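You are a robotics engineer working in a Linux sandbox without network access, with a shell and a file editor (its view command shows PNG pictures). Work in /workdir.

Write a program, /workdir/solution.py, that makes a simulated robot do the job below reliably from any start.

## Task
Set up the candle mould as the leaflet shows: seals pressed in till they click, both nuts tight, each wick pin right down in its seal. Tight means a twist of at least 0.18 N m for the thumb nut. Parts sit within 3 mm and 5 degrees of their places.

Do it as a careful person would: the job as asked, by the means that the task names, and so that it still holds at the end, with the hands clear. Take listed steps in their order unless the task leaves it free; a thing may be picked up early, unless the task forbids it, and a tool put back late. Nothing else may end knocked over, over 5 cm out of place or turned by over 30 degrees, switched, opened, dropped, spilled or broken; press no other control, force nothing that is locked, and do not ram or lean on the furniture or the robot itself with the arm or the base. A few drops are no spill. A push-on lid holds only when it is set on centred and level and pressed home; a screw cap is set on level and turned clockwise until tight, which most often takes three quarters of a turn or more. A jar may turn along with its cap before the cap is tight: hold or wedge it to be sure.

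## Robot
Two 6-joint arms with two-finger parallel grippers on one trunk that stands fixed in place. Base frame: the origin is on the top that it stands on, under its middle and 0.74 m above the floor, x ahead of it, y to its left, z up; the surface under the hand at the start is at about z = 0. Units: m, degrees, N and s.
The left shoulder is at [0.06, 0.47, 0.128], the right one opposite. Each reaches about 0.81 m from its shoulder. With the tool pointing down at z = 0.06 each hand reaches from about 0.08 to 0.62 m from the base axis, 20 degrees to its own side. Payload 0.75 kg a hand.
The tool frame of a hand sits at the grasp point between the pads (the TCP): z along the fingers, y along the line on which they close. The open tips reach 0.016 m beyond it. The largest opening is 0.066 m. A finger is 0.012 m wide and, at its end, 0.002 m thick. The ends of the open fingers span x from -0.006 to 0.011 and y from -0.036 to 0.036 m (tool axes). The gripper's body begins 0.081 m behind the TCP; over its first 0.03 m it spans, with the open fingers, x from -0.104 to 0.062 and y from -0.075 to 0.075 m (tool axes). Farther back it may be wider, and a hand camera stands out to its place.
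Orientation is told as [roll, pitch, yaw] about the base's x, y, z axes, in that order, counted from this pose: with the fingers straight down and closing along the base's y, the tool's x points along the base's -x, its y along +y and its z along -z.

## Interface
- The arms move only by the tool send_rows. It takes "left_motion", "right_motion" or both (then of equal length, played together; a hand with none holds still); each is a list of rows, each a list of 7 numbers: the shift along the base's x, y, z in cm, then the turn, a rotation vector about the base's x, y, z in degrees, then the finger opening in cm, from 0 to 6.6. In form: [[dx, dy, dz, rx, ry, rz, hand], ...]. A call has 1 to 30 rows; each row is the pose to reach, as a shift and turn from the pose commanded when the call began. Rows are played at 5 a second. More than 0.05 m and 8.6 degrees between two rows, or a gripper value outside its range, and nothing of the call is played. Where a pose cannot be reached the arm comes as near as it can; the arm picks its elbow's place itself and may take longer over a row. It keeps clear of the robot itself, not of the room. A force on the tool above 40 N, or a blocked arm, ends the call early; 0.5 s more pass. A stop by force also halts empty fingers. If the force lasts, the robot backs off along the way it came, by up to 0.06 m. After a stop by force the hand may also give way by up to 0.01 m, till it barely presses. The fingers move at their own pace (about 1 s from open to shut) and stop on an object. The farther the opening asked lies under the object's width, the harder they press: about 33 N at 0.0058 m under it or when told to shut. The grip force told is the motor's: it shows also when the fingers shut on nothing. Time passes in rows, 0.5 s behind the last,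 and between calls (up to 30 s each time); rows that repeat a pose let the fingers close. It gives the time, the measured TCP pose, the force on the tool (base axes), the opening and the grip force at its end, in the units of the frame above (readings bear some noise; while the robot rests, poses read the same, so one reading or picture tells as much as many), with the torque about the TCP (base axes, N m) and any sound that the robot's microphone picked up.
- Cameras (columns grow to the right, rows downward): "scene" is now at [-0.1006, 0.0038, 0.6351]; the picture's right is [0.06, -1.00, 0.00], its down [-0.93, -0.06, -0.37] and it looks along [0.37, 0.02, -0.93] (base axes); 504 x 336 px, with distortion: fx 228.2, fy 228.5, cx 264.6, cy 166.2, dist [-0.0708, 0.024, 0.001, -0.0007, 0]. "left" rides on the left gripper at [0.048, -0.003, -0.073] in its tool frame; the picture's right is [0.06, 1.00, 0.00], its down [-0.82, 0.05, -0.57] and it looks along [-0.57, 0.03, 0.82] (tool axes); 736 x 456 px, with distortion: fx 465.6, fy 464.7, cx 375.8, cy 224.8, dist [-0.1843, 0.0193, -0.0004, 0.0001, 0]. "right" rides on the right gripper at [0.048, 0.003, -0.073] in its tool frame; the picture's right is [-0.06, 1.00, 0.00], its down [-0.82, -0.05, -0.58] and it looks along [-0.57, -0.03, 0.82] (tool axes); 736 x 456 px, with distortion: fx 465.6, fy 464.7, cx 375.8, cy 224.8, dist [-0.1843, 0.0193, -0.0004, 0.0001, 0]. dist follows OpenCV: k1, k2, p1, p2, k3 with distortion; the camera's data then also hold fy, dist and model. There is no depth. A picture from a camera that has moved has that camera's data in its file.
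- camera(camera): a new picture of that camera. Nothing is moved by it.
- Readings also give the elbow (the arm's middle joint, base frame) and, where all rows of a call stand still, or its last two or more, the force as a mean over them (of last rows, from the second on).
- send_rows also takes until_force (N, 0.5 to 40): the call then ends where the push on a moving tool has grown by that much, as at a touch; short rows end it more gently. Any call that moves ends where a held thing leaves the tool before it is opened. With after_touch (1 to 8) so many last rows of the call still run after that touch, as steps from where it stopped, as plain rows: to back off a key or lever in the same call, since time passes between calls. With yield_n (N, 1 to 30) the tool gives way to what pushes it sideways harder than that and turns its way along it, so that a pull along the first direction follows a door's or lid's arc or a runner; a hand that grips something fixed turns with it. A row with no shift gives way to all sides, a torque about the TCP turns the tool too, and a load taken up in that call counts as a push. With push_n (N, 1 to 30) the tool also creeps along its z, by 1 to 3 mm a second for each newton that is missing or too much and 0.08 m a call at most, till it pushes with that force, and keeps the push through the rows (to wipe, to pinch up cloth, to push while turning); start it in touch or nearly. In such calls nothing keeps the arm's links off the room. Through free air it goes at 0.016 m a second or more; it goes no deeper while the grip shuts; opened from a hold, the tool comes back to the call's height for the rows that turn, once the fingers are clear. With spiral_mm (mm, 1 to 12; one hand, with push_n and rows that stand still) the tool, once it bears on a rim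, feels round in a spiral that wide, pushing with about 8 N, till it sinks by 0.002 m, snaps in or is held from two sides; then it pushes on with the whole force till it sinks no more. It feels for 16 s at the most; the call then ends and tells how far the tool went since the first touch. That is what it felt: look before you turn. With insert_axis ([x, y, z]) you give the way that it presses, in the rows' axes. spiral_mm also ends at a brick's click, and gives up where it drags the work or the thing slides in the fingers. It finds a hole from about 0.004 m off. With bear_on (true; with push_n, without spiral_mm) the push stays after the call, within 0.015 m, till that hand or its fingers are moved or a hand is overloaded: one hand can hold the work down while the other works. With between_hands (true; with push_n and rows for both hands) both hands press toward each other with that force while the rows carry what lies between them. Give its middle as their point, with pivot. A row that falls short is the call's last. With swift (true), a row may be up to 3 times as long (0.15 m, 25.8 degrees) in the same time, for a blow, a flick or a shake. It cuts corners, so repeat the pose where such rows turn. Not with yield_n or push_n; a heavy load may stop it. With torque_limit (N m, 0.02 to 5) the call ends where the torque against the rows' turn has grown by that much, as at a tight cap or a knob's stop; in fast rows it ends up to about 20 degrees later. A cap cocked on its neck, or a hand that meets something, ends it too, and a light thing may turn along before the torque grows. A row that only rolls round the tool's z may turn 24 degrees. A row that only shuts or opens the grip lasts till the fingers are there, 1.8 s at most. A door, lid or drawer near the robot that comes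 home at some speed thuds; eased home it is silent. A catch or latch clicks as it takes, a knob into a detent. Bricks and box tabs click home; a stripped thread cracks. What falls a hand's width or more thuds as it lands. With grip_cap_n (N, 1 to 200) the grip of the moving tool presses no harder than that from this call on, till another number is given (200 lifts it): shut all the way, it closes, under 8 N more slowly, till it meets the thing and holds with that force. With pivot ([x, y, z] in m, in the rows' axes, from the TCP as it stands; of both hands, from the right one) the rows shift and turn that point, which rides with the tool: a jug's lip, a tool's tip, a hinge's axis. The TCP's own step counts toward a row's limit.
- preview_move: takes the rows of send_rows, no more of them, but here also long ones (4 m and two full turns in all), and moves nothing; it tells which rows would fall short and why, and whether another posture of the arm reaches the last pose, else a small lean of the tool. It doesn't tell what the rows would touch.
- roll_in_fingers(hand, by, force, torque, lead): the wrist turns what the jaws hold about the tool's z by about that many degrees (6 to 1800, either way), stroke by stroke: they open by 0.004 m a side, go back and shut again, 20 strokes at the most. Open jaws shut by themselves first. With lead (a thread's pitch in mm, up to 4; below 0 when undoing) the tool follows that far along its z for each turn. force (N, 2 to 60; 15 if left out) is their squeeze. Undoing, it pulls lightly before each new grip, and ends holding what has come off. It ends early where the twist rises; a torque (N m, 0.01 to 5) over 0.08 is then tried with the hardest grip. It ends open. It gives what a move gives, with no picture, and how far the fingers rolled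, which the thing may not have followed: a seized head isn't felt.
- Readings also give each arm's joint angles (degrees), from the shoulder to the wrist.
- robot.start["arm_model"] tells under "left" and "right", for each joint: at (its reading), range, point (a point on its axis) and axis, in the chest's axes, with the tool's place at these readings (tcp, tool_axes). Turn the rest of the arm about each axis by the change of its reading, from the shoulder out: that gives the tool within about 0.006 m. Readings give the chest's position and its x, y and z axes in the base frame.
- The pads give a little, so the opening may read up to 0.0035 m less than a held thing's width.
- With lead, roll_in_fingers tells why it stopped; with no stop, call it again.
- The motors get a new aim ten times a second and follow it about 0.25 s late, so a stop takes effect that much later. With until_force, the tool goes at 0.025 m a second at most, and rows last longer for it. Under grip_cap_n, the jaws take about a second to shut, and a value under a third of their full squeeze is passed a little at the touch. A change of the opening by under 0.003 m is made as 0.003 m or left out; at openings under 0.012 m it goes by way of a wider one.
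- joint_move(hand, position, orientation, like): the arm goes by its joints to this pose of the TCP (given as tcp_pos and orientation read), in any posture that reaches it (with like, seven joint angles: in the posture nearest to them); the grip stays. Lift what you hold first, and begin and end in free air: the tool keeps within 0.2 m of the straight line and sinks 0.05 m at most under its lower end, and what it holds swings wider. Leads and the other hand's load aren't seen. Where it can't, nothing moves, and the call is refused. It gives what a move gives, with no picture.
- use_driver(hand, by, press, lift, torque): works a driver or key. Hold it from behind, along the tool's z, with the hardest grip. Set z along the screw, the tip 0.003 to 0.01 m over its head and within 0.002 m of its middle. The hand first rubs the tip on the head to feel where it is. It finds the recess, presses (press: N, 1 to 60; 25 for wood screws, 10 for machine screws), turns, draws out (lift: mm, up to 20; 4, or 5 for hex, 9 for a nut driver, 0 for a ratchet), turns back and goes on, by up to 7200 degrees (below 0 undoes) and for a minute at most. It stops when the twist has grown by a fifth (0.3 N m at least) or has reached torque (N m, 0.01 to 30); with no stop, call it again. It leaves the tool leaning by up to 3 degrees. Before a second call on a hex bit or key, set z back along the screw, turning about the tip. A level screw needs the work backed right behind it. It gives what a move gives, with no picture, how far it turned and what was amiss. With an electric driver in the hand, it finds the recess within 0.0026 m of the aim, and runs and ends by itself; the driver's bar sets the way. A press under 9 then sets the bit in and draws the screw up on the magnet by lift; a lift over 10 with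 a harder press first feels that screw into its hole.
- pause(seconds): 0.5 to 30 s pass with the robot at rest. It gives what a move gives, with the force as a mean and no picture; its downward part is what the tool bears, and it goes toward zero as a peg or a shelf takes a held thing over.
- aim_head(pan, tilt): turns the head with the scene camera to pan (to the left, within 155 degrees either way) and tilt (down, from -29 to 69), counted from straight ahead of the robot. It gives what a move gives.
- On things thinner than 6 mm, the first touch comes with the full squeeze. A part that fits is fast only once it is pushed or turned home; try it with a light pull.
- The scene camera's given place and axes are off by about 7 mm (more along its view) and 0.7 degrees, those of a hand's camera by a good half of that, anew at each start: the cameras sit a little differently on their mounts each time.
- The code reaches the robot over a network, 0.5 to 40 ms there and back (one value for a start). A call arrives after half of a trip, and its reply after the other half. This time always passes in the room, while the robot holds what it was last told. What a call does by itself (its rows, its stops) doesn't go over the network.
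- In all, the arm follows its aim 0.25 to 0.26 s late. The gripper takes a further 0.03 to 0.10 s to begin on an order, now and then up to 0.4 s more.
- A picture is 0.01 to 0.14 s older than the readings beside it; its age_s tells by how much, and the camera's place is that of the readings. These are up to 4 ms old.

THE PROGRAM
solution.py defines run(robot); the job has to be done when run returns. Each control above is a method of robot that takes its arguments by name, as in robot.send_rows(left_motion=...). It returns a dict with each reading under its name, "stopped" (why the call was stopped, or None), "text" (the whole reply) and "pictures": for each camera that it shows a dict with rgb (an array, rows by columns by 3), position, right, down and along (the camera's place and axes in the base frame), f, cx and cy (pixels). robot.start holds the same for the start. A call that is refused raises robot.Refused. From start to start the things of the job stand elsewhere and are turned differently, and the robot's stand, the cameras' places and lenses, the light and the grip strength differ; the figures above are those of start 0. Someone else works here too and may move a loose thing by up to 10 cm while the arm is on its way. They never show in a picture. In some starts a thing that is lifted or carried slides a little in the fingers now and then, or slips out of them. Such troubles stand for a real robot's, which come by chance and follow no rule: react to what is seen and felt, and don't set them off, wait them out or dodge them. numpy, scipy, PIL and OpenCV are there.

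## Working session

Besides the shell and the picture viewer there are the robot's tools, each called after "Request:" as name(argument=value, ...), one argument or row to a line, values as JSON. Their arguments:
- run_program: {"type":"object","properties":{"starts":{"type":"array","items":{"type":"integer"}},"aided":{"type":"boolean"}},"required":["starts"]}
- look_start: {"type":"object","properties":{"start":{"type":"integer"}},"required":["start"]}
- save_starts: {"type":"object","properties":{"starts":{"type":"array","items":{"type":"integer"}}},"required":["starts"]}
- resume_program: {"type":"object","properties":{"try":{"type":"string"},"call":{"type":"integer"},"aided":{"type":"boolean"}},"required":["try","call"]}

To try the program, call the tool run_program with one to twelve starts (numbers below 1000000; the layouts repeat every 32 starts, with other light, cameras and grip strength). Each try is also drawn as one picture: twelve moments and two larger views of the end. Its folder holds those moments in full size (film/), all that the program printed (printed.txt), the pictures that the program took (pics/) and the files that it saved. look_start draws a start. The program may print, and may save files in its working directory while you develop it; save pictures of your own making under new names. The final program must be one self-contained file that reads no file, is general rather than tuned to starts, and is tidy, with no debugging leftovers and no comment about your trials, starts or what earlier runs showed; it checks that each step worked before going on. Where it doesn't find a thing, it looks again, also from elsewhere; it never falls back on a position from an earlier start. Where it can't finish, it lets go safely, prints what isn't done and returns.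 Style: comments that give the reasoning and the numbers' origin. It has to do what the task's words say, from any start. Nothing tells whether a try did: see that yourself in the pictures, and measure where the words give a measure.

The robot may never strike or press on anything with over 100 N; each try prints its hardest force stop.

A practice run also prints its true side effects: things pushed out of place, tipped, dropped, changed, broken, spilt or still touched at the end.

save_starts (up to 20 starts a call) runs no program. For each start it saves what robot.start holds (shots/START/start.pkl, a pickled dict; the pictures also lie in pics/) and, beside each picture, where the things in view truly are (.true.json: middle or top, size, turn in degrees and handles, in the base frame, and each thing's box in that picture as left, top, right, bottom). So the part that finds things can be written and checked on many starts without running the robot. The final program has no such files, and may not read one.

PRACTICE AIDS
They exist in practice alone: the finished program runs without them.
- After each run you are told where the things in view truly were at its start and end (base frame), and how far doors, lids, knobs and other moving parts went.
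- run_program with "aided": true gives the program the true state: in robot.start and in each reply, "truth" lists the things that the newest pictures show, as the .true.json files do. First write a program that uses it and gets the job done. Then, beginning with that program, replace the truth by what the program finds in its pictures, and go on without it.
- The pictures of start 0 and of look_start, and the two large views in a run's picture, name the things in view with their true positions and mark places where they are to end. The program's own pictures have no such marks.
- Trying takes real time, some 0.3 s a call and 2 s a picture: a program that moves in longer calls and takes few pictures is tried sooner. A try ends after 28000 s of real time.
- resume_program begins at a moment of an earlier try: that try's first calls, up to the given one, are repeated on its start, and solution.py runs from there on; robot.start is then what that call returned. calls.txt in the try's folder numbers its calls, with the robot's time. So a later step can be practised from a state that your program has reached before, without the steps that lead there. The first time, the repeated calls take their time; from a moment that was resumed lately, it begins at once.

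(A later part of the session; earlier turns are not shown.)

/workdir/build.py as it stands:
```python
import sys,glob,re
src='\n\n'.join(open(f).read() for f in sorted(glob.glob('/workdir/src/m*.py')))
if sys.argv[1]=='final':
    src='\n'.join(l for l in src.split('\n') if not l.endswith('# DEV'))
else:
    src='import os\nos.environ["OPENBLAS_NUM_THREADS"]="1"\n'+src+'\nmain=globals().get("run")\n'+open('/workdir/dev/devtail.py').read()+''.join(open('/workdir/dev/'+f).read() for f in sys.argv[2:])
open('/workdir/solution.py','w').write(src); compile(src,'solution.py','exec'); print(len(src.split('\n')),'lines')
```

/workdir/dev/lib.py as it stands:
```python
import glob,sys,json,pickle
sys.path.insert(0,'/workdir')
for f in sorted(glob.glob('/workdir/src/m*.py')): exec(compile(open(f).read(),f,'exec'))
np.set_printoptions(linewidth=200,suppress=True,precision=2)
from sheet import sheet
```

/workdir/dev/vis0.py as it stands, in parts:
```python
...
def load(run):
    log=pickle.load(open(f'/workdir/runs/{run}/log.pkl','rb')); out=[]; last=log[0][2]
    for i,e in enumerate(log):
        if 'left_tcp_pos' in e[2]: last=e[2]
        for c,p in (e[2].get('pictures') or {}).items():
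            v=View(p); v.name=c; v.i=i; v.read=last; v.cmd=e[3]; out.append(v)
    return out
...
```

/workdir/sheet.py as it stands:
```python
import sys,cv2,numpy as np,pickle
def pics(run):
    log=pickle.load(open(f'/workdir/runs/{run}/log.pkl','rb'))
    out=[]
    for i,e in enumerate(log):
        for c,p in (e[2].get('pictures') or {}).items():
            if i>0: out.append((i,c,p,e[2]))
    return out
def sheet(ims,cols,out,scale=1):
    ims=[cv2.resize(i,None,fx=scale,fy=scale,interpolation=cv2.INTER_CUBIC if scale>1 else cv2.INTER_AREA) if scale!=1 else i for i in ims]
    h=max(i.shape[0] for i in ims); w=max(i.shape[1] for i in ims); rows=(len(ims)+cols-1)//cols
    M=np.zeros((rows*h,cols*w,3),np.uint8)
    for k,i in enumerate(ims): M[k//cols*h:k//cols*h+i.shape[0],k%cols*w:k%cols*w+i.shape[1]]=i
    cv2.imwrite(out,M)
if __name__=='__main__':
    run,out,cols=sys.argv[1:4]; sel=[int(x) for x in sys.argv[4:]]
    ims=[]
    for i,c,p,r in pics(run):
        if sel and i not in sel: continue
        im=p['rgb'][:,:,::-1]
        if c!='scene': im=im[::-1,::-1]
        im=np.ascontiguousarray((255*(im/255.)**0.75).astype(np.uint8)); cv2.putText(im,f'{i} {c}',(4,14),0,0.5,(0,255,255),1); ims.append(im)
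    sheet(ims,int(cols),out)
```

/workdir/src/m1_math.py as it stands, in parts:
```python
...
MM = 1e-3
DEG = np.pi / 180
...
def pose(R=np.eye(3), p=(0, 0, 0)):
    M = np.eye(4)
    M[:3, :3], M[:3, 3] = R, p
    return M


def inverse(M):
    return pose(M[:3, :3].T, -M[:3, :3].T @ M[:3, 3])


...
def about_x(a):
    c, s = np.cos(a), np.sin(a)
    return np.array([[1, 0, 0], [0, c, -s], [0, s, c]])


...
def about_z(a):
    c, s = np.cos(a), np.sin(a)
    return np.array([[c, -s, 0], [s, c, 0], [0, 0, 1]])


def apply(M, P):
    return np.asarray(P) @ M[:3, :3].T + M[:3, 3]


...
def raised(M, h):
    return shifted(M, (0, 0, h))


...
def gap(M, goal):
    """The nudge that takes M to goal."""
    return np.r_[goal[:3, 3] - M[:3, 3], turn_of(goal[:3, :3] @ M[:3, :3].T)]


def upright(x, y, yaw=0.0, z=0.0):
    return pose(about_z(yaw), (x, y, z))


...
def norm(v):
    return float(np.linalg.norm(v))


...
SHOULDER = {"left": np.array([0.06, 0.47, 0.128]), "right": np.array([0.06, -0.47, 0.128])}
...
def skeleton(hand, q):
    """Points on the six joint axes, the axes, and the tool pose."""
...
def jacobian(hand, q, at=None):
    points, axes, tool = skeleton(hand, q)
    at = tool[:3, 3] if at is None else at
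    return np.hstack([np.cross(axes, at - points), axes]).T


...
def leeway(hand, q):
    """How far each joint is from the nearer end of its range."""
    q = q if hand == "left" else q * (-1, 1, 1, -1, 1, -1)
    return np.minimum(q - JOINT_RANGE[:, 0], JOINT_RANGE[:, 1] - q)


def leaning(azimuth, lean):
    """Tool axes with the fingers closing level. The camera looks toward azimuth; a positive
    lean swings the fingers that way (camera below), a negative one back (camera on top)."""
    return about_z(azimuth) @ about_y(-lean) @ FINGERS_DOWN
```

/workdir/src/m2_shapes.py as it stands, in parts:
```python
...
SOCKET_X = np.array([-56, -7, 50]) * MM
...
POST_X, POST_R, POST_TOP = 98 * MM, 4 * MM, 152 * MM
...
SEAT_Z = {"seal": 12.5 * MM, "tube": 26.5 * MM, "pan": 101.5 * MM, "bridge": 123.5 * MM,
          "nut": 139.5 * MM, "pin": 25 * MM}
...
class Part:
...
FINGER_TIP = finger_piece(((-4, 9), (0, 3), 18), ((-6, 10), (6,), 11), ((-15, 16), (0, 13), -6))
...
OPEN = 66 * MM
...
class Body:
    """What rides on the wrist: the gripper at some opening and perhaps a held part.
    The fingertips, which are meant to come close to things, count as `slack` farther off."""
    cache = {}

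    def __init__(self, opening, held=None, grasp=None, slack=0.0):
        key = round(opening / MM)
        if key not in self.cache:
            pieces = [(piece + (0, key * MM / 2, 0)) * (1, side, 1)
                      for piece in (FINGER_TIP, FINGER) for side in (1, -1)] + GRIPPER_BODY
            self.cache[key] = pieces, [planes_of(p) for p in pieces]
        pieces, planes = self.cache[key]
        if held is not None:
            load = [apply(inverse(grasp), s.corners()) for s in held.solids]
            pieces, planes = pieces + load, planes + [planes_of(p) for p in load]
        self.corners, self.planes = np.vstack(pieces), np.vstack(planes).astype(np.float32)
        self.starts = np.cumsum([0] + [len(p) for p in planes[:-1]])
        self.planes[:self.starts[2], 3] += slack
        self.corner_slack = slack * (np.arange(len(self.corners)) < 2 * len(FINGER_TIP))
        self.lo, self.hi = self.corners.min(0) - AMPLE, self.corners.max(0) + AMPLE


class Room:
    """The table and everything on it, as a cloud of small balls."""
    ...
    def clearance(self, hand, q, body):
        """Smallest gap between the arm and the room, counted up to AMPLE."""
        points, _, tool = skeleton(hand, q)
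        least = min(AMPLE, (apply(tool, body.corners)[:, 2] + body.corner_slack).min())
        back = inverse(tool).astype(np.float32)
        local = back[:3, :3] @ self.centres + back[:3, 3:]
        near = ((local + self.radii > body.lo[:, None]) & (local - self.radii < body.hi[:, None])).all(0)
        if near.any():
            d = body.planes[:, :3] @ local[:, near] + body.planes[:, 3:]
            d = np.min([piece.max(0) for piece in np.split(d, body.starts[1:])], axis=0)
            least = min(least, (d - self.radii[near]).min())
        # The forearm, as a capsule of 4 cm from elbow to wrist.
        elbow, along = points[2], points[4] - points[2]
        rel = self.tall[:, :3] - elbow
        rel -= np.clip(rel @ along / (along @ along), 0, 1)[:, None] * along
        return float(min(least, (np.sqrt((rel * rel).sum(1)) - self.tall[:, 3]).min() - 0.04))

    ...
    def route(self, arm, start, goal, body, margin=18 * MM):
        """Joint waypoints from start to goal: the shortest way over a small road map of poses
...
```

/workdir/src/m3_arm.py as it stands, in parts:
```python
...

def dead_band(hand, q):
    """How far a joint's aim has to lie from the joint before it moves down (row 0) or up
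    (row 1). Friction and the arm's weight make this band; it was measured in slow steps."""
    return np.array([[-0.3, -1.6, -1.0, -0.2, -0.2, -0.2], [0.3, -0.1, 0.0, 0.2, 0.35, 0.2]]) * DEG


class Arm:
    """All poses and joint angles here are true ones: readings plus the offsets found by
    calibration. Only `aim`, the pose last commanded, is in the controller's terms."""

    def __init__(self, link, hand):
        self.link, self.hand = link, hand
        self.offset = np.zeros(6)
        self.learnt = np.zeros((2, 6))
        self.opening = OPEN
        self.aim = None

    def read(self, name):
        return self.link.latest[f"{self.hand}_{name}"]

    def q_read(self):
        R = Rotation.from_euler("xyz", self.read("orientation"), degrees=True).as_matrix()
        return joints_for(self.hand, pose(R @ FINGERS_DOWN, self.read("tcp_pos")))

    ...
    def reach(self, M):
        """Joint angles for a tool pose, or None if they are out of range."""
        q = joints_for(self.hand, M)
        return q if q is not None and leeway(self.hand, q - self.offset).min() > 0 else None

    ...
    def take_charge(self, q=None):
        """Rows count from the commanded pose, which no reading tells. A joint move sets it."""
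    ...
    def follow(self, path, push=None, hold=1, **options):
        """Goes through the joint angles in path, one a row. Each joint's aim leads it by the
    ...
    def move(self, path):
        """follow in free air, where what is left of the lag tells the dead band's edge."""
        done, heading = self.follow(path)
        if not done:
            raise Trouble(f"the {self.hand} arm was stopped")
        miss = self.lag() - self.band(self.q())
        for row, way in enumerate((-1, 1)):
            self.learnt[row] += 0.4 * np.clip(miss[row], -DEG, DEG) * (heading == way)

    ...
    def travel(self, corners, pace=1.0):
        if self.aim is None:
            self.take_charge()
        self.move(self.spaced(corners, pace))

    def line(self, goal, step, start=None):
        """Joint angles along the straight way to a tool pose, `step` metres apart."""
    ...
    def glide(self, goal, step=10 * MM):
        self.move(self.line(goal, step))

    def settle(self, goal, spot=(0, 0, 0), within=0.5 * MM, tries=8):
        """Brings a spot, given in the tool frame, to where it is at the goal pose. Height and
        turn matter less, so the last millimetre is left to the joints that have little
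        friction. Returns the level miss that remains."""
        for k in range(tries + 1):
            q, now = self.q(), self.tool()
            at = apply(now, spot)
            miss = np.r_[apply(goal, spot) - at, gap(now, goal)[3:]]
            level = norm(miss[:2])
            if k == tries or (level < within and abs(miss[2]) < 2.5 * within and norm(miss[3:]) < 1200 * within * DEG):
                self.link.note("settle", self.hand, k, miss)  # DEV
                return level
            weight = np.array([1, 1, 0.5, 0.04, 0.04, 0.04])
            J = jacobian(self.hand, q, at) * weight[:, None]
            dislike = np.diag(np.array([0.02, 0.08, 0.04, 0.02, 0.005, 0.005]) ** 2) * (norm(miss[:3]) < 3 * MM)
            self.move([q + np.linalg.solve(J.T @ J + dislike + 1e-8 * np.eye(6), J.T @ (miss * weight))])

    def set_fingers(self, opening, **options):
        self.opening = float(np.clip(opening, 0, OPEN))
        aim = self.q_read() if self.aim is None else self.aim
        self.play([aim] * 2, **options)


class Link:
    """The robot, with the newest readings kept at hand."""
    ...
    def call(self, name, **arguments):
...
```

View /workdir/v/a.png

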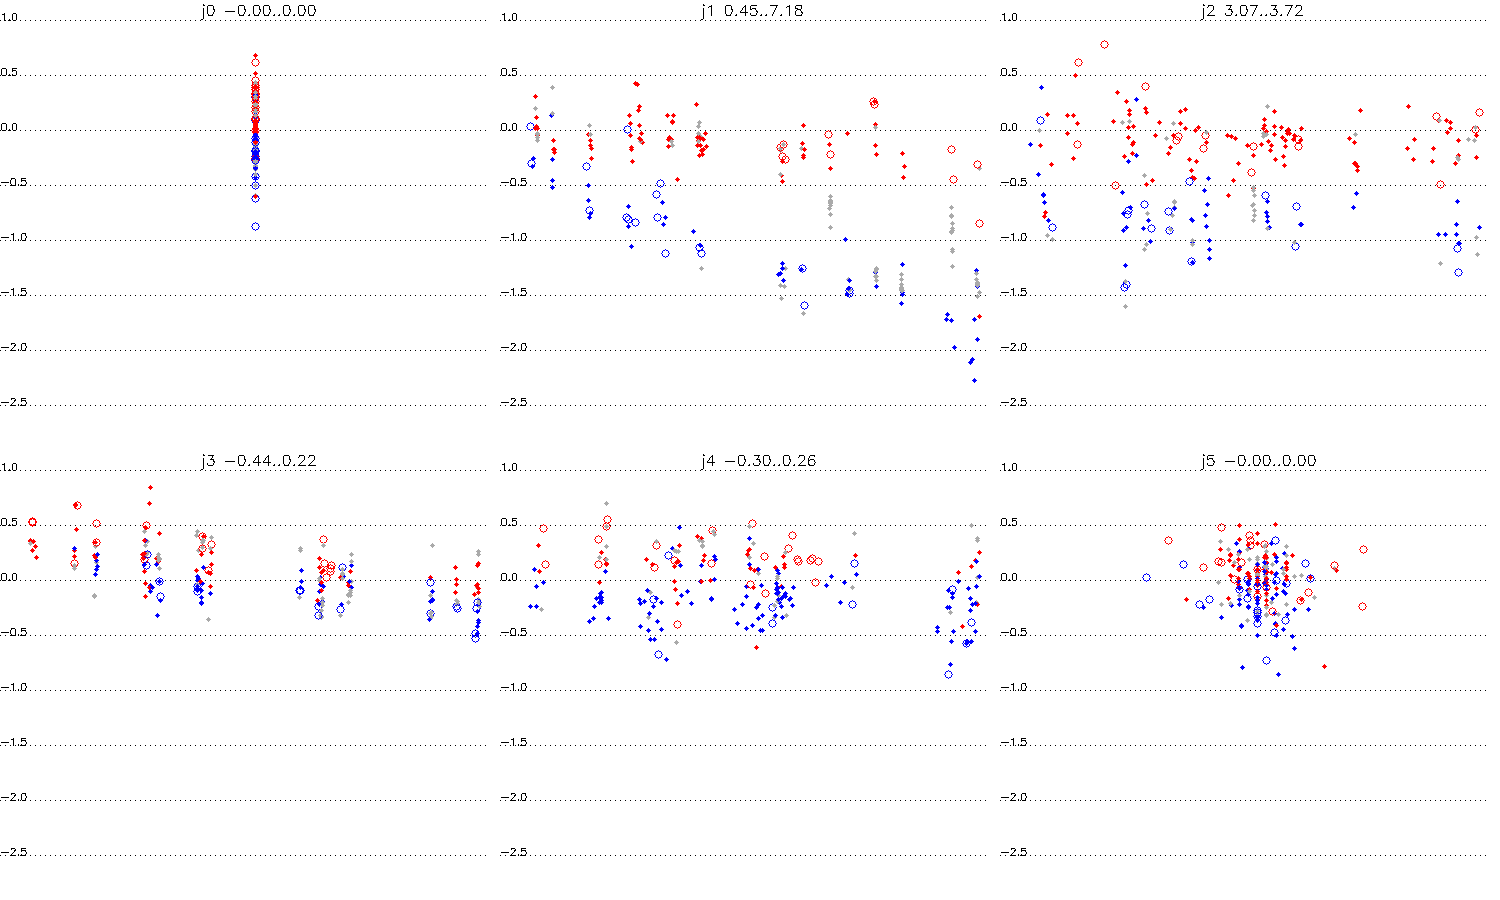

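```bash
cd /workdir/dev; cat > chk2.py <<'E'
from lib import *
log=pickle.load(open('/workdir/runs/011_start3/log.pkl','rb')); D=[]
class L: pass
for n,k,r,_ in log:
    if 'left_tcp_pos' in r:
        l=L(); l.latest=r
        for h in SHOULDER:
            a=Arm(l,h); q=a.q_read()/DEG; j=np.delete(r[h+'_joint angles'],2)*([-1,1,1,-1,1,-1] if h=='left' else 1); D.append(q-j)
D=np.array(D); print(D.mean(0),D.std(0).round(3).tolist())
N=[n for n in pickle.load(open('/workdir/runs/011_start40/notes.pkl','rb')) if n[1]=='follow']
for n in N[22:46]:
    _,_,h,before,path,heading,q,lag,learnt,_=n
    print(len(path),'want',(path[-1]-before)/DEG,'got',(q-before)/DEG,'lag',lag/DEG)
E
python3 chk2.py
```

```text
[ 0.   -0.   -0.   -0.   -0.02 -0.01] [0.037, 0.04, 0.051, 0.047, 0.06, 0.069]
1 want [ 0.03 -0.04 -0.04  0.    0.15 -0.1 ] got [-0.    0.04 -0.04  0.    0.23 -0.  ] lag [-0.09 -0.79 -0.41 -0.23  0.11 -0.25]
5 want [ 0.03 -1.81  6.78  0.02 -5.2  -0.02] got [ 0.01 -0.57  6.86 -0.05 -5.35 -0.01] lag [-0.07 -1.98 -0.05 -0.17 -0.22 -0.16]
3 want [ 0.02 -2.27  5.45  0.08 -4.35  0.06] got [-0.01 -1.73  5.75  0.09 -4.51  0.27] lag [-0.05 -1.68 -0.3  -0.02 -0.15  0.  ]
14 want [ 46.19 -20.38  29.3  -19.42  22.15 116.04] got [ 46.09 -20.48  29.3  -19.4   21.84 116.01] lag [ 0.31 -1.26 -0.13 -0.26  0.46  0.16]
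1 want [0.1  0.04 0.03 0.   0.24 0.03] got [ 0.23  0.2   0.15 -0.06  0.21  0.26] lag [ 0.12 -0.25 -0.26 -0.2   0.31 -0.09]
5 want [-0.13  0.08  3.43  0.71 -3.46  1.21] got [-0.19  0.16  3.34  0.73 -3.46  1.23] lag [-0.12 -0.23 -0.03 -0.04 -0.24  0.03]
5 want [ 0.07  0.35  3.4   0.52 -3.52  1.33] got [ 0.25  0.12  3.63  0.61 -3.87  1.34] lag [ 0.01  0.04 -0.31 -0.12  0.1   0.03]
34 want [-45.92 -20.85  20.19  52.12 -58.6  158.84] got [-45.81 -21.04  19.86  51.56 -58.32 159.06] lag [-0.27 -1.12  0.16  0.5  -0.39 -0.18]
1 want [ 0.03  0.14  0.3   0.21 -0.37  0.13] got [ 0.02  0.27  0.31  0.53 -0.51 -0.26] lag [ 0.13 -0.23 -0.05 -0.15 -0.08  0.33]
1 want [-0.14 -0.04 -0.02  0.01  0.3   0.05] got [-0.08 -0.03  0.01 -0.5   1.01  0.32] lag [-0.26 -1.25 -0.09  0.36 -0.42 -0.17]
1 want [-0.06 -0.05  0.01  0.52 -0.79 -0.28] got [-0.21 -0.25  0.02  0.32 -0.37 -0.25] lag [-0.08 -1.05 -0.1   0.24 -0.58 -0.19]
1 want [ 0.22  0.11  0.08  0.12 -0.61  0.06] got [ 0.13  0.15  0.02  0.16 -0.38  0.  ] lag [ 0.21 -0.19  0.02  0.08 -0.56  0.05]
6 want [ 0.03  0.72  3.26  1.81 -3.31 -2.87] got [-0.04  0.73  3.24  1.94 -3.26 -3.05] lag [ 0.22 -0.17 -0.02 -0.03 -0.47  0.01]
6 want [ 0.06  0.94  3.11  1.99 -3.31 -3.  ] got [ 0.09  0.8   3.24  2.11 -3.28 -3.26] lag [ 0.13 -0.03 -0.17 -0.07 -0.47  0.16]
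38 want [   0.53   48.14  -83.    -14.54   72.74 -231.02] got [   0.63   48.35  -82.53  -14.78   72.56 -231.02] lag [ 0.05 -0.32 -0.89 -0.01  0.18  0.01]
1 want [-0.09 -0.21 -0.46  0.24  0.17  0.  ] got [-0.08  0.03 -0.07  0.04 -0.02 -0.05] lag [-0.18 -1.41 -1.    0.21  0.27  0.04]
1 want [-0.01 -0.24 -0.39  0.2   0.19  0.05] got [-0.01  0.01 -0.33  0.12  0.19 -0.02] lag [-0.18 -1.51 -0.82  0.17  0.16  0.06]
1 want [-0.01 -0.12 -0.24  0.13  0.16  0.11] got [ 0.    0.   -0.06  0.01  0.06  0.03] lag [-0.18 -1.39 -0.96  0.23  0.26  0.09]
1 want [-0.01 -0.11 -0.21  0.11  0.12  0.08] got [-0.01  0.04 -0.4   0.04  0.15  0.04] lag [-0.17 -1.41 -0.66  0.19  0.17  0.09]
1 want [ 0.02 -0.04 -0.01  0.06  0.13  0.08] got [ 0.    0.03 -0.09  0.01  0.06  0.03] lag [-0.15 -1.39 -0.59  0.2   0.26  0.13]
1 want [ 0.02 -0.04  0.02  0.05  0.12  0.07] got [-0.03 -0.11  0.18  0.02 -0.14 -0.04] lag [-0.1  -1.28 -0.75  0.17  0.48  0.2 ]
1 want [ 0.04 -0.02  0.01  0.02  0.12  0.07] got [ 0.02  0.06 -0.14 -0.    0.13  0.13] lag [ 0.14 -1.36 -0.59  0.18  0.31  0.08]
1 want [ 0.04 -0.02  0.04  0.03  0.08 -0.03] got [ 0.09 -0.03 -0.05  0.08  0.48  0.15] lag [ 0.05 -1.31 -0.    0.11 -0.08 -0.18]
6 want [-0.08 -2.2   7.85 -1.11 -5.71 -2.55] got [-0.16 -1.8   8.3  -1.2  -6.39 -2.6 ] lag [-0.1  -1.72 -0.5  -0.07  0.22 -0.02]
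```

```bash
cd /workdir/src
python3 - <<'E'
s=open('m3_arm.py').read()
a=s.index('def dead_band'); b=s.index('class Arm')
s=s[:a]+'''def dead_band(hand, q):
    """How far a joint's aim has to lie from the joint before it moves down (row 0) or up
    (row 1). The band's middle and width grow with the weight on the joint; the factors
    (degrees, degrees per N m) were fitted to slow steps all over the workspace."""
    points, axes, tool = skeleton(hand, q)
    masses = [(1, 0.79, (points[1] + 2 * points[2]) / 3),
              (2, 0.73, points[2] + 0.62 * (points[4] - points[2])),
              (4, 0.72, apply(tool, (-0.007, 0, -0.104)))]
    load = sum((np.arange(6) <= last) * (axes * np.cross(centre - points, (0, 0, -9.81 * mass))).sum(1)
               for last, mass, centre in masses)
    middle = -load * (0, 0.145, 0.135, 0.65, 0.25, 0)
    half = (0.14, 0.19, 0.08, 0.1, 0.16, 0.1) + np.abs(load) * (0, 0.087, 0.09, 0, 0, 0)
    return np.array([middle - half, middle + half]) * DEG


'''+s[b:]
s=s.replace("self.learnt[row] += 0.4 *","self.learnt[row] += 0.25 *")
s=s.replace('''            self.move([q + np.linalg.solve(J.T @ J + dislike + 1e-8 * np.eye(6), J.T @ (miss * weight))])''','''            self.move([q + np.linalg.solve(J.T @ J + dislike + 1e-8 * np.eye(6), J.T @ (miss * weight))])''')
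s=s.replace('''    def set_fingers(''','''    def press(self, goal, force, step=2 * MM, ramp=3, hold=2):
        """Goes straight to goal and there builds up a force (a vector, N) by aiming beyond it
        as far as the soft joints yield under that force, so that it has no sideways part."""
        path = self.line(goal, step)
        torque = jacobian(self.hand, path[-1])[:3].T @ force
        push = [0 * torque] * len(path) + [torque * k / ramp for k in range(1, ramp + 1)]
        return self.follow(path + path[-1:] * ramp, push, hold)[0]

    def set_fingers(''')
open('m3_arm.py','w').write(s)
s=open('m2_shapes.py').read()
s=s.replace('''    """What rides on the wrist: the gripper at some opening and perhaps a held part.
    The fingertips, which are meant to come close to things, count as `slack` farther off."""''','''    """What rides on the wrist: the gripper at some opening and perhaps a held part."""''')
s=s.replace(", slack=0.0):","):").replace('''        self.planes[:self.starts[2], 3] += slack
        self.corner_slack = slack * (np.arange(len(self.corners)) < 2 * len(FINGER_TIP))
''','').replace("(apply(tool, body.corners)[:, 2] + body.corner_slack).min()","apply(tool, body.corners)[:, 2].min()")
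open('m2_shapes.py','w').write(s)
E
cat > m4_plan.py <<'E'
# ---------------------------------------------------------------------------
# Choosing a grip
# ---------------------------------------------------------------------------

# Where the pads bear on a thing, in the tool frame: on the fingers' middle line, 8 mm from the tips.
PINCH = np.array([2.5, 0, 10]) * MM


class Grip:
    """A way to hold a part: the tool's pose in the part's frame and the width between the pads."""

    def __init__(self, at, azimuth, lean, width, cost, spare=16 * MM):
        R = leaning(azimuth * DEG, lean * DEG)
        self.pose = pose(R, np.array(at) * MM - R @ PINCH)
        self.lean, self.width, self.cost = lean, width, cost
        self.wide = min(OPEN, width + spare)
        self.loose = min(OPEN, width + 7 * MM)


def grips_of(part, relay=False):
    """Grips with the part standing upright. relay adds those that only serve to shift it."""
    if part.kind == "seal":
        return [Grip((0, 0, 23.5), 0, lean, 2 * part.r - 4.6 * MM, (lean / 50) ** 2)
                for lean in range(-50, 61, 10)]
    if part.kind == "tube":
        return [Grip((0, 0, 60), 0, lean, 2 * part.r, (lean / 50) ** 2) for lean in range(-50, 51, 10)]
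    if part.kind == "nut":
        return [Grip((0, 0, 11.5), 0, lean, 28 * MM, (lean / 50) ** 2)
                for lean in (range(-30, 31, 10) if relay else [0])]
    if part.kind == "pin":
        return [Grip((0, 0, 122), 0, lean, 14 * MM, ((lean + 62) / 15) ** 2) for lean in (-70, -65, -60, -55)]
    width, z = (58 * MM, 13) if part.kind == "pan" else (18 * MM, 11.5)
    grips = [Grip((x, 0, z), azimuth, lean, width, (lean / 30) ** 2 + (x / 25) ** 2)
             for x in (range(-45, 46, 15) if relay else (-15, 0, 15))
             for azimuth in (0, 180) for lean in range(-40 if relay else -20, 41 if relay else 21, 10)]
    if relay and part.kind == "pan":
        # Across one of the two end compartments, which lets the tool lean the other way.
        grips += [Grip((x, 0, 20), azimuth, lean, 26.5 * MM, 4 + (lean / 30) ** 2, 12 * MM)
                  for x in (-97.7, 97.7) for azimuth in (90, -90) for lean in range(-30, 31, 10)]
    return grips


class Station:
    """The arm at a part's place with a given grip: where it takes the part up or sets it down."""

    def __init__(self, arm, grip, part_pose, rise, cost):
        self.arm, self.grip, self.part_pose, self.rise, self.cost = arm, grip, part_pose, rise, cost
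        self.tool = part_pose @ grip.pose


def stations(arm, grip, part, at, room, opening, rise, step=10):
    """The ways to bring this grip to a part at the pose `at`, coming straight down from `rise`
    above, the best first. A round part may be met from any side."""
    body, found = Body(opening), []
    comfort = np.array([3, 5, 15, 50, 20, 12]) * DEG
    for spin in range(0, 360, step) if part.round else [0]:
        spun = at @ pose(about_z(spin * DEG))
        tool = spun @ grip.pose
        low = arm.reach(tool)
        high = None if low is None else arm.reach(raised(tool, rise))
        if high is None or np.abs(high - low).max() > 1:
            continue
        tight = room.clearance(arm.hand, low, body)
        if tight < 1.5 * MM:
            continue
        # Being close from above is harmless, so the sideways gap is taken a little higher.
        side = room.clearance(arm.hand, low + (high - low) * min(1, 12 * MM / rise), body)
        if side < 4 * MM:
            continue
        strain = np.maximum(1 - np.minimum(leeway(arm.hand, low), leeway(arm.hand, high)) / comfort, 0)
        cost = max(2 - side / (10 * MM), 0) ** 2 * 2 + max(1 - tight / (6 * MM), 0) + 2 * strain @ strain
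        found.append(Station(arm, grip, spun, rise, cost + 0.05 * low[5] ** 2))
    return sorted(found, key=lambda s: s.cost)
E
cd ..; cat > dev/aid.py <<'E'

DQ={'left':np.radians([-.13,.02,.04,0,-.31,-4.76]),'right':np.radians([.98,.27,-.04,-2.21,-.57,1.81])}
NAMES={'small seal':('seal',0),'medium seal':('seal',1),'large seal':('seal',2),'small mould tube':('tube',0),'medium mould tube':('tube',1),'large mould tube':('tube',2),'pouring pan':('pan',None),'wick bridge':('bridge',None),'thumb nut':('nut',None),'wick pin':('pin',None),'mould base':('base',None)}
def parts_from_truth(things):
    P=[]
    for t in things:
        if t['name'] in NAMES:
            P.append(Part(*NAMES[t['name']],at=upright(*t['centre'][:2],t['yaw']*DEG,t['foot_top_z'][0])))
        if t['name']=='mould leaflet' and t['centre'][1]>-.4:
            P.append(Part('leaflet',at=upright(*t['centre'][:2],t['yaw']*DEG)@pose(about_x(-35*DEG),(0,-.0965,0))))
    b=[p for p in P if p.kind=='base']
    if b: P.append(Part('block',at=upright(b[0].pose[0,3]+.131,b[0].pose[1,3]+.27,-90*DEG)))
    return P
RISE={'seal':20*MM,'tube':30*MM,'pan':65*MM,'bridge':42*MM,'nut':27*MM,'pin':128*MM}
class X:
    def __init__(s,robot):
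        s.link=Link(robot); s.arms={h:Arm(s.link,h) for h in SHOULDER}
        for h,a in s.arms.items(): a.offset=DQ[h]
        s.parts=parts_from_truth(pickle.load(open('/workdir/dev/truth.pkl','rb'))[3]); s.base=s.get('base')
    def get(s,kind,i=0): return [p for p in s.parts if p.kind==kind and p.size in(None,i)][0 if kind in('seal','tube') else i]
    def seat(s,kind,i=0):
        x=SOCKET_X[i] if kind in('seal','tube','pin') else (i*2-1)*POST_X if kind=='nut' else 0
        return s.base.pose@upright(x,0,0,SEAT_Z[kind])
    def room(s,but=None): return Room([p for p in s.parts if p is not but])
    def parkq(s,a): return a.reach(pose(leaning(0,0),(0.3,SHOULDER[a.hand][1],0.32)))
    def go(s,a,q,body,but=None):
        r=s.room(but).route(a,a.q(),q,body); a.travel(r)
    def park(s,a): s.go(a,s.parkq(a),Body(a.opening))
    def truth(s,name,cam='scene'):
        r=s.link.call('camera',camera=cam)
        for t in r.get('truth',{}) if isinstance(r.get('truth'),list) else r.get('truth',{}).get('things',[]):
            if name in t['name']: print('   truth',t['name'],t['centre'],'yaw',t['yaw'],'tilt',t['tilt'],t['foot_top_z'],{k:v for k,v in t.items() if k not in('name','centre','yaw','tilt','foot_top_z','size','box')})
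    def plan(s,part,goal,hands=('left','right'),relay=False,rise=None,pick=lambda g:True):
        room=s.room(part); best=[]
        for h in hands:
            a=s.arms[h]
            for g in filter(pick,grips_of(part,relay)):
                A=stations(a,g,part,part.pose,room,g.wide,45*MM)
                B=A and stations(a,g,part,goal,room,g.loose,rise or RISE[part.kind],5)
                if B: best.append((g.cost+A[0].cost+B[0].cost,A[0],B[0]))
        best.sort(key=lambda b:b[0])
        if not best: return None
        c,A,B=best[0]; print('plan',part.name,A.arm.hand,'lean',A.grip.lean,'cost %.1f'%c,(A.arm.reach(A.tool)/DEG).round(),(A.arm.reach(B.tool)/DEG).round()); return A,B
    def hover(s,st,body,but):
        room=s.room(but); best=None
        for up in np.arange(0,.16,.02):
            M=raised(st.tool,st.rise+up); q=st.arm.reach(M)
            if q is None: break
            c=room.clearance(st.arm.hand,q,body)
            if best is None or c>best[0]+.002: best=c,M,q
            if c>.018: break
        return best[1:]
    def say(s,a,tag,goal):
        print('  ',tag,'miss',gap(goal,a.tool())[:3]/MM,gap(goal,a.tool())[3:]/DEG,'F',a.read('force'),'open',a.read('opening'),a.read('grip_force'),'t',s.link.latest['time'])
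    def pick(s,part,A):
        a=A.arm; a.opening=A.grip.wide; M,q=s.hover(A,Body(A.grip.wide),None); s.go(a,q,Body(OPEN))
        s.link.call('camera',camera=a.hand)
        a.glide(raised(A.tool,12*MM)); a.glide(A.tool,4*MM); a.settle(A.tool,PINCH); s.say(a,'at grip',A.tool)
        a.set_fingers(0); s.say(a,'shut',A.tool); G=inverse(A.part_pose)@a.tool(); G=G@pose(p=(0,(inverse(G))[1,3] if 0 else apply(inverse(G),apply(A.grip.pose,PINCH))[1],0))
        s.link.call('camera',camera=a.hand)
        a.glide(raised(A.tool,A.rise)); s.link.call('camera',camera=a.hand); s.say(a,'lifted',raised(A.tool,A.rise))
        return G
    def carry(s,part,B,G):
        a=B.arm; B.tool=B.part_pose@G; body=Body(B.grip.width,part,G); M,q=s.hover(B,body,part); s.go(a,q,body,part)
        a.glide(raised(B.tool,B.rise)); s.link.call('camera',camera=a.hand)
    def release(s,part,B):
        a=B.arm; a.set_fingers(B.grip.loose); s.link.call('camera',camera=a.hand); part.pose=B.part_pose
        B.rise=35*MM; M,q=s.hover(B,Body(B.grip.loose),None); a.glide(M)
E
cat > dev/x3.py <<'E'
def main(robot):
    x=X(robot)
    for a in x.arms.values(): a.take_charge(x.parkq(a))
    x.link.call('aim_head',pan=0,tilt=58)
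    for kind,entry in(('seal',4*MM),('tube',13*MM)):
      for i in (0,1,2):
        part=x.get(kind,i); A,B=x.plan(part,x.seat(kind,i)); a=A.arm
        for o in x.arms.values():
            if o is not a and norm(o.q()-x.parkq(o))>.2: x.park(o)
        G=x.pick(part,A); x.carry(part,B,G); tip=apply(inverse(G),(0,0,0))
        M=raised(B.tool,entry+3*MM); a.glide(M,4*MM); a.settle(M,tip); x.say(a,'above',B.tool); x.truth(part.name.replace('tube','mould tube'),a.hand)
        for F in (0,4,8,14,20,26)[:6 if kind=='seal' else 4]:
            a.press(B.tool,np.array([0,0,-F]),ramp=1); x.say(a,'press %d'%F,B.tool)
        a.follow([a.q()]); x.say(a,'eased',B.tool)
        x.release(part,B); x.truth(part.name.replace('tube','mould tube'),a.hand); x.truth('base')
    x.park(a)
E
python3 build.py dev aid.py x3.py; cat > dev/t.py <<'E'
from lib import *
import time
exec(open('/workdir/dev/aid.py').read())
class R: start={}
x=X(R())
for kind,n in(('seal',3),('tube',3),('pan',1),('bridge',1),('nut',2),('pin',3)):
    for i in range(n):
        t=time.time(); p=x.get(kind,i); r=x.plan(p,x.seat(kind,i)); p.pose=x.seat(kind,i); print(kind,i,bool(r),'%.1fs'%(time.time()-t))
E
cd dev; OPENBLAS_NUM_THREADS=1 python3 t.py
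```

```text
782 lines
plan small seal left lean -20 cost 0.8 [-50.  33.  83.  12.  81.  34.] [-69.  42.  64.  18.  83.  63.]
seal 0 True 1.4s
plan medium seal left lean 0 cost 0.0 [-18.  -9. 141.   0.  48.  -2.] [-64.  46.  53.   0.  81.  -4.]
seal 1 True 1.2s
plan large seal left lean 20 cost 0.6 [-51.   6. 125. -23.  36.  59.] [-63.  43.  61. -10.  58.  31.]
seal 2 True 1.3s
plan small tube left lean -10 cost 0.1 [-73.  43.  55.  -8.  88. -54.] [-63.  41.  53.   5.  95.  27.]
tube 0 True 1.7s
plan medium tube left lean 10 cost 0.2 [-26.  -2. 125.  -1.  47.   6.] [-62.  36.  63.  -5.  73.  29.]
tube 1 True 1.0s
plan large tube left lean 20 cost 0.2 [ -9.  20.  97. -21.  56.  72.] [-64.  40.  56.  -8.  65.  24.]
tube 2 True 0.8s
plan pan right lean 20 cost 2.2 [ 73.  -8. 146.  28.  31. -67.] [ 57.  19.  86.  13.  58. -39.]
pan 0 True 0.0s
plan bridge right lean 0 cost 1.8 [ 35.   9. 122.   0.  50. -70.] [ 61.  31.  61.   0.  88. -29.]
bridge 0 True 0.1s
nut 0 False 0.1s
plan nut right lean 0 cost 1.7 [ 17.  14. 114.   0.  52.  -1.] [ 55.  13.  86.   0.  81. -25.]
nut 1 True 0.2s
pin 0 False 0.3s
pin 1 False 0.2s
pin 2 False 0.3s
```

Request:
run_program(
  starts=[3],
  aided=true,
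)

```text
start 3: the program ran to its end; ended at 39 s after 26 calls; force stops 0; side effects: mould base is still touched; picture: runs/012_start3/film.png
truly, at the start (base frame, m): small mould tube middle [0.186, -0.037, 0.038], turned 42.0 degrees; medium mould tube middle [0.362, 0.322, 0.038], turned -71.0 degrees; large mould tube middle [0.504, 0.338, 0.038], turned -180.0 degrees; pouring pan middle [0.093, -0.201, 0.011], turned -63.0 degrees; wick bridge middle [0.332, -0.279, 0.008], turned -75.0 degrees; wick pin middle [0.436, 0.284, 0.072], turned -90.0 degrees; wick pin middle [0.436, 0.24, 0.072], turned -90.0 degrees; wick pin middle [0.436, 0.194, 0.072], turned -90.0 degrees; small seal middle [0.366, 0.173, 0.014], turned -88.0 degrees; medium seal middle [0.278, 0.397, 0.014], turned 4.0 degrees; large seal middle [0.257, 0.154, 0.014], turned 137.0 degrees; thumb nut middle [0.432, -0.175, 0.008], turned 72.0 degrees; thumb nut middle [0.407, -0.365, 0.008], turned -162.0 degrees; mould base middle [0.305, -0.03, 0.076], turned -90.0 degrees; mould leaflet middle [0.604, 0.032, 0.133], turned -89.0 degrees
truly, at the end (base frame, m): small mould tube middle [0.186, -0.037, 0.038], turned 42.0 degrees; large mould tube middle [0.504, 0.338, 0.038], turned -180.0 degrees; pouring pan middle [0.093, -0.201, 0.011], turned -63.0 degrees; wick bridge middle [0.332, -0.279, 0.008], turned -75.0 degrees; wick pin middle [0.436, 0.284, 0.072], turned -90.0 degrees; wick pin middle [0.436, 0.24, 0.072], turned -90.0 degrees; wick pin middle [0.436, 0.194, 0.072], turned -90.0 degrees; small seal middle [0.301, 0.206, 0.014], turned -89.0 degrees; large seal middle [0.257, 0.154, 0.014], turned 137.0 degrees; thumb nut middle [0.432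, -0.175, 0.008], turned 72.0 degrees; thumb nut middle [0.407, -0.365, 0.008], turned -162.0 degrees; mould base middle [0.305, -0.03, 0.076], turned -90.0 degrees; grooved post middle [0.255, -0.561, 0.055], turned 90.0 degrees; grooved post middle [0.255, -0.607, 0.055], turned 90.0 degrees; amber pane middle [0.385, -0.56, 0.044], turned 0.0 degrees; mould leaflet middle [0.604, 0.032, 0.133], turned -89.0 degrees
plan small seal left lean -20 cost 0.8 [-50.  33.  83.  12.  81.  34.] [-69.  42.  64.  18.  83.  63.]
   at grip miss [-0.22 -0.25 -0.85] [-0.13 -0.17 -0.04] F [3.3, -3.7, -6.4] open 0.043 0.1 t 14.8
   shut miss [-0.52 -0.45  0.65] [-0.04 -0.17  0.06] F [-0.5, 0.8, -6.3] open 0.0 25.2 t 16.4
   lifted miss [-0.17  0.03 -1.26] [ 0.07 -0.09 -0.  ] F [-0.2, -0.5, -7.4] open 0.0 25.9 t 18.1
   above miss [-0.04  0.32  5.78] [0.02 0.15 0.23] F [7.8, -21.0, -0.5] open 0.0 26.1 t 31.1
   truth small seal [0.301, 0.206, 0.014] yaw -89.0 tilt 0 [0.0, 0.027] {}
   press 0 miss [-0.25  0.32 -0.42] [-0.12  0.03  0.27] F [1.3, -2.7, 3.5] open 0.0 25.2 t 32.8
   press 4 miss [-5.55  0.34 -7.33] [0.3  1.3  0.27] F [0.7, -4.0, 3.5] open 0.0 25.8 t 34.1
   press 8 miss [-10.65  -0.54 -12.44] [0.18 2.9  0.78] F [1.0, -3.0, 4.5] open 0.0 25.7 t 36.3
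   press 14 miss [-11.24  -0.94 -14.83] [-0.52  3.88  0.9 ] F [-0.5, 2.4, 11.9] open 0.0 25.9 t 39.2
REFUSED send_rows row 11 steps farther than a row can; nothing moved
Traceback (most recent call last):
  File "solution.py", line 591, in call
    reply = getattr(self.robot, name)(**arguments)
  File "solution.py", line 685, in g
    try: r=f(**k)
           ~^^^^^
Refused: row 11 steps farther than a row can; nothing moved

The above exception was the direct cause of the following exception:

Traceback (most recent call last):
  File "solution.py", line 694, in run
    try: main(rec)
         ~~~~^^^^^
  File "solution.py", line 778, in main
    a.press(B.tool,np.array([0,0,-F]),ramp=1); x.say(a,'press %d'%F,B.tool)
    ~~~~~~~^^^^^^^^^^^^^^^^^^^^^^^^^^^^^^^^^^
  File "solution.py", line 574, in press
    return self.follow(path + path[-1:] * ramp, push, hold)[0]
           ~~~~~~~~~~~^^^^^^^^^^^^^^^^^^^^^^^^^^^^^^^^^^^^^
  File "solution.py", line 506, in follow
    done = self.play(aims + aims[-1:] * hold, **options)
  File "solution.py", line 479, in play
    reply = self.link.call("send_rows", **{f"{self.hand}_motion": rows}, **options)
  File "solution.py", line 593, in call
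    raise Trouble(f"{name} was refused: {refusal}") from refusal
<run_path>.Trouble: send_rows was refused: row 11 steps farther than a row can; nothing moved
real 41 cpu 3 calls 27
```

```bash
cd /workdir; python3 - <<'E'
s=open('src/m3_arm.py').read()
s=s.replace('''force, step=2 * MM, ramp=3, hold=2):''','''force, step=2 * MM, hold=2):''').replace('''        push = [0 * torque]''','''        ramp = int(norm(force) / 4) + 1
        push = [0 * torque]''')
open('src/m3_arm.py','w').write(s)
s=open('dev/aid.py').read()
s=s.replace('''        s.link.call('camera',camera=a.hand)
        a.glide(raised(A.tool,12*MM));''','''        for cam in(a.hand,'scene'):
            r=s.link.call('camera',camera=cam); T=r['truth'] if isinstance(r['truth'],list) else r['truth']['things']
            c=[p for p in parts_from_truth(T) if p.name==part.name and norm(p.pose[:3,3]-part.pose[:3,3])<(.11 if part.kind!='pin' else .02)]
            if c:
                if norm(c[0].pose[:3,3]-part.pose[:3,3])>.002: print('MOVED',c[0].pose[:3,3]); part.pose=c[0].pose; return None
                break
        a.glide(raised(A.tool,12*MM));''')
s=s.replace('''    def carry(s''','''    def fetch(s,part,goal,**k):
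        while True:
            A,B=s.plan(part,goal,**k)
            for o in s.arms.values():
                if o is not A.arm and norm(o.q()-s.parkq(o))>.2: s.park(o)
            G=s.pick(part,A)
            if G is not None: s.carry(part,B,G); return A.arm,B,G
    def carry(s''')
open('dev/aid.py','w').write(s)
E
cat > dev/x3.py <<'E'
def main(robot):
    x=X(robot)
    for a in x.arms.values(): a.take_charge(x.parkq(a))
    x.link.call('aim_head',pan=0,tilt=58)
    for kind,entry in(('seal',4*MM),('tube',13*MM)):
      for i in (0,1,2):
        part=x.get(kind,i); a,B,G=x.fetch(part,x.seat(kind,i)); tip=apply(inverse(G),(0,0,0))
        M=raised(B.tool,entry+5*MM); a.glide(M,4*MM); a.settle(M,tip); x.say(a,'above',B.tool); x.truth(part.name.replace('tube','mould tube'),a.hand)
        a.follow(a.line(B.tool,2*MM)); x.say(a,'down',B.tool)
        for F in (3,7,12,18,24)[:5 if kind=='seal' else 3]:
            q=a.q(); t=jacobian(a.hand,q)[:3].T@[0,0,-F]; a.follow([q]*2,[t]*2); x.say(a,'press %d'%F,B.tool); x.truth(part.name.replace('tube','mould tube'),a.hand)
        q=a.q(); a.follow([q]*3,[t*.6,t*.3,t*0]); x.say(a,'eased',B.tool)
        x.release(part,B); x.truth(part.name.replace('tube','mould tube'),a.hand); x.truth('base')
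    x.park(a)
E
python3 build.py dev aid.py x3.py
```

```text
793 lines
```

Request:
run_program(
  starts=[3],
  aided=true,
)

```text
start 3: the program ran to its end; ended at 243 s after 225 calls; force stops 0; side effects: none; picture: runs/013_start3/film.png
truly, at the start (base frame, m): small mould tube middle [0.186, -0.037, 0.038], turned 42.0 degrees; medium mould tube middle [0.362, 0.322, 0.038], turned -71.0 degrees; large mould tube middle [0.504, 0.338, 0.038], turned -180.0 degrees; pouring pan middle [0.093, -0.201, 0.011], turned -63.0 degrees; wick bridge middle [0.332, -0.279, 0.008], turned -75.0 degrees; wick pin middle [0.436, 0.284, 0.072], turned -90.0 degrees; wick pin middle [0.436, 0.24, 0.072], turned -90.0 degrees; wick pin middle [0.436, 0.194, 0.072], turned -90.0 degrees; small seal middle [0.366, 0.173, 0.014], turned -88.0 degrees; medium seal middle [0.278, 0.397, 0.014], turned 4.0 degrees; large seal middle [0.257, 0.154, 0.014], turned 137.0 degrees; thumb nut middle [0.432, -0.175, 0.008], turned 72.0 degrees; thumb nut middle [0.407, -0.365, 0.008], turned -162.0 degrees; mould base middle [0.305, -0.03, 0.076], turned -90.0 degrees; mould leaflet middle [0.604, 0.032, 0.133], turned -89.0 degrees
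truly, at the end (base frame, m): small mould tube middle [0.305, 0.026, 0.069], turned -30.0 degrees; medium mould tube middle [0.305, -0.023, 0.069], turned -129.0 degrees; large mould tube middle [0.306, -0.08, 0.07], turned 166.0 degrees; pouring pan middle [0.093, -0.201, 0.011], turned -63.0 degrees; wick bridge middle [0.332, -0.279, 0.008], turned -75.0 degrees; wick pin middle [0.436, 0.284, 0.072], turned -90.0 degrees; wick pin middle [0.436, 0.24, 0.072], turned -90.0 degrees; wick pin middle [0.436, 0.194, 0.072], turned -90.0 degrees; small seal middle [0.305, 0.026, 0.029], turned -130.0 degrees; medium seal middle [0.305, -0.023, 0.029], turned -40.0 degrees; large seal middle [0.305, -0.08, 0.03], turned 137.0 degrees; thumb nut middle [0.432, -0.175, 0.008], turned 72.0 degrees; thumb nut middle [0.407, -0.365, 0.008], turned -162.0 degrees; grooved post middle [0.255, -0.561, 0.055], turned 90.0 degrees; grooved post middle [0.255, -0.607, 0.055], turned 90.0 degrees; amber pane middle [0.385, -0.56, 0.044], turned 0.0 degrees
th medium mould tube [0.305, -0.022, 0.082] yaw -130.0 tilt 0 [0.045, 0.12] {}
   down miss [ 0.41 -0.99  4.38] [-0.28 -0.17  0.24] F [4.9, -6.4, 13.0] open 0.0387 33.0 t 192.1
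   press 3 miss [ 0.51 -0.69  4.28] [-0.28 -0.17  0.24] F [1.5, -1.6, 8.6] open 0.0387 32.7 t 193.2
   truth medium mould tube [0.305, -0.024, 0.069] yaw -129.0 tilt 1 [0.031, 0.107] {}
   press 7 miss [0.31 0.21 3.98] [-0.09 -0.38  0.07] F [6.1, -13.6, 15.8] open 0.0387 32.3 t 194.4
   truth medium mould tube [0.305, -0.023, 0.069] yaw -129.0 tilt 0 [0.031, 0.106] {}
   press 12 miss [-0.09  1.01  3.88] [ 0.14 -1.09 -0.22] F [0.3, -2.4, 15.2] open 0.0386 33.4 t 195.5
   truth medium mould tube [0.305, -0.023, 0.069] yaw -129.0 tilt 1 [0.031, 0.107] {}
   eased miss [-0.3   1.21  3.98] [ 0.23 -1.2  -0.3 ] F [-5.2, 8.9, 0.4] open 0.0386 32.7 t 196.9
   truth medium mould tube [0.305, -0.023, 0.069] yaw -129.0 tilt 0 [0.031, 0.106] {}
   truth mould base [0.305, -0.03, 0.076] yaw -90.0 tilt 0 [0.0, 0.152] {}
plan large tube left lean 20 cost 0.2 [ -9.  20.  97. -21.  56.  72.] [-64.  40.  56.  -8.  65.  24.]
   at grip miss [0.1  0.08 0.19] [-0.04 -0.32  0.06] F [-6.8, 1.8, 0.9] open 0.0636 0.2 t 210.4
   shut miss [ 0.2  -0.42  0.19] [-0.14 -0.34 -0.04] F [-6.9, 1.7, 2.4] open 0.0469 32.7 t 211.7
   lifted miss [ 0.14 -0.78 -0.11] [-0.18  0.14 -0.21] F [0.2, -0.6, -7.6] open 0.0469 33.5 t 213.5
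   above miss [-0.31  0.29 14.34] [-0.17 -0.16  0.24] F [2.1, -5.3, 4.1] open 0.0469 32.6 t 228.4
   truth large mould tube [0.305, -0.081, 0.079] yaw 165.0 tilt 0 [0.041, 0.116] {}
   down miss [ 0.69 -0.9   5.34] [-0.57 -0.17  0.54] F [-1.9, 3.5, 6.7] open 0.0469 32.3 t 230.7
   press 3 miss [ 0.59 -0.9   5.24] [-0.57 -0.26  0.48] F [0.3, -2.6, 7.9] open 0.0469 32.8 t 231.9
   truth large mould tube [0.305, -0.082, 0.07] yaw 166.0 tilt 1 [0.032, 0.108] {}
   press 7 miss [0.49 0.7  5.14] [-0.17 -0.45  0.34] F [0.3, -4.3, 11.6] open 0.0469 32.5 t 233.1
   truth large mould tube [0.305, -0.08, 0.07] yaw 166.0 tilt 0 [0.032, 0.107] {}
   press 12 miss [-0.01  2.89  4.23] [ 0.62 -0.83  0.17] F [0.9, -5.5, 17.4] open 0.0469 33.1 t 234.3
   truth large mould tube [0.305, -0.079, 0.069] yaw 166.0 tilt 2 [0.031, 0.108] {}
   eased miss [-0.12  1.59  4.44] [ 0.42 -1.11  0.08] F [5.5, -13.6, 8.0] open 0.0469 32.3 t 235.6
   truth large mould tube [0.306, -0.08, 0.07] yaw 166.0 tilt 0 [0.032, 0.107] {}
   truth mould base [0.305, -0.03, 0.076] yaw -90.0 tilt 0 [0.0, 0.152] {}
real 468 cpu 18 calls 226
```

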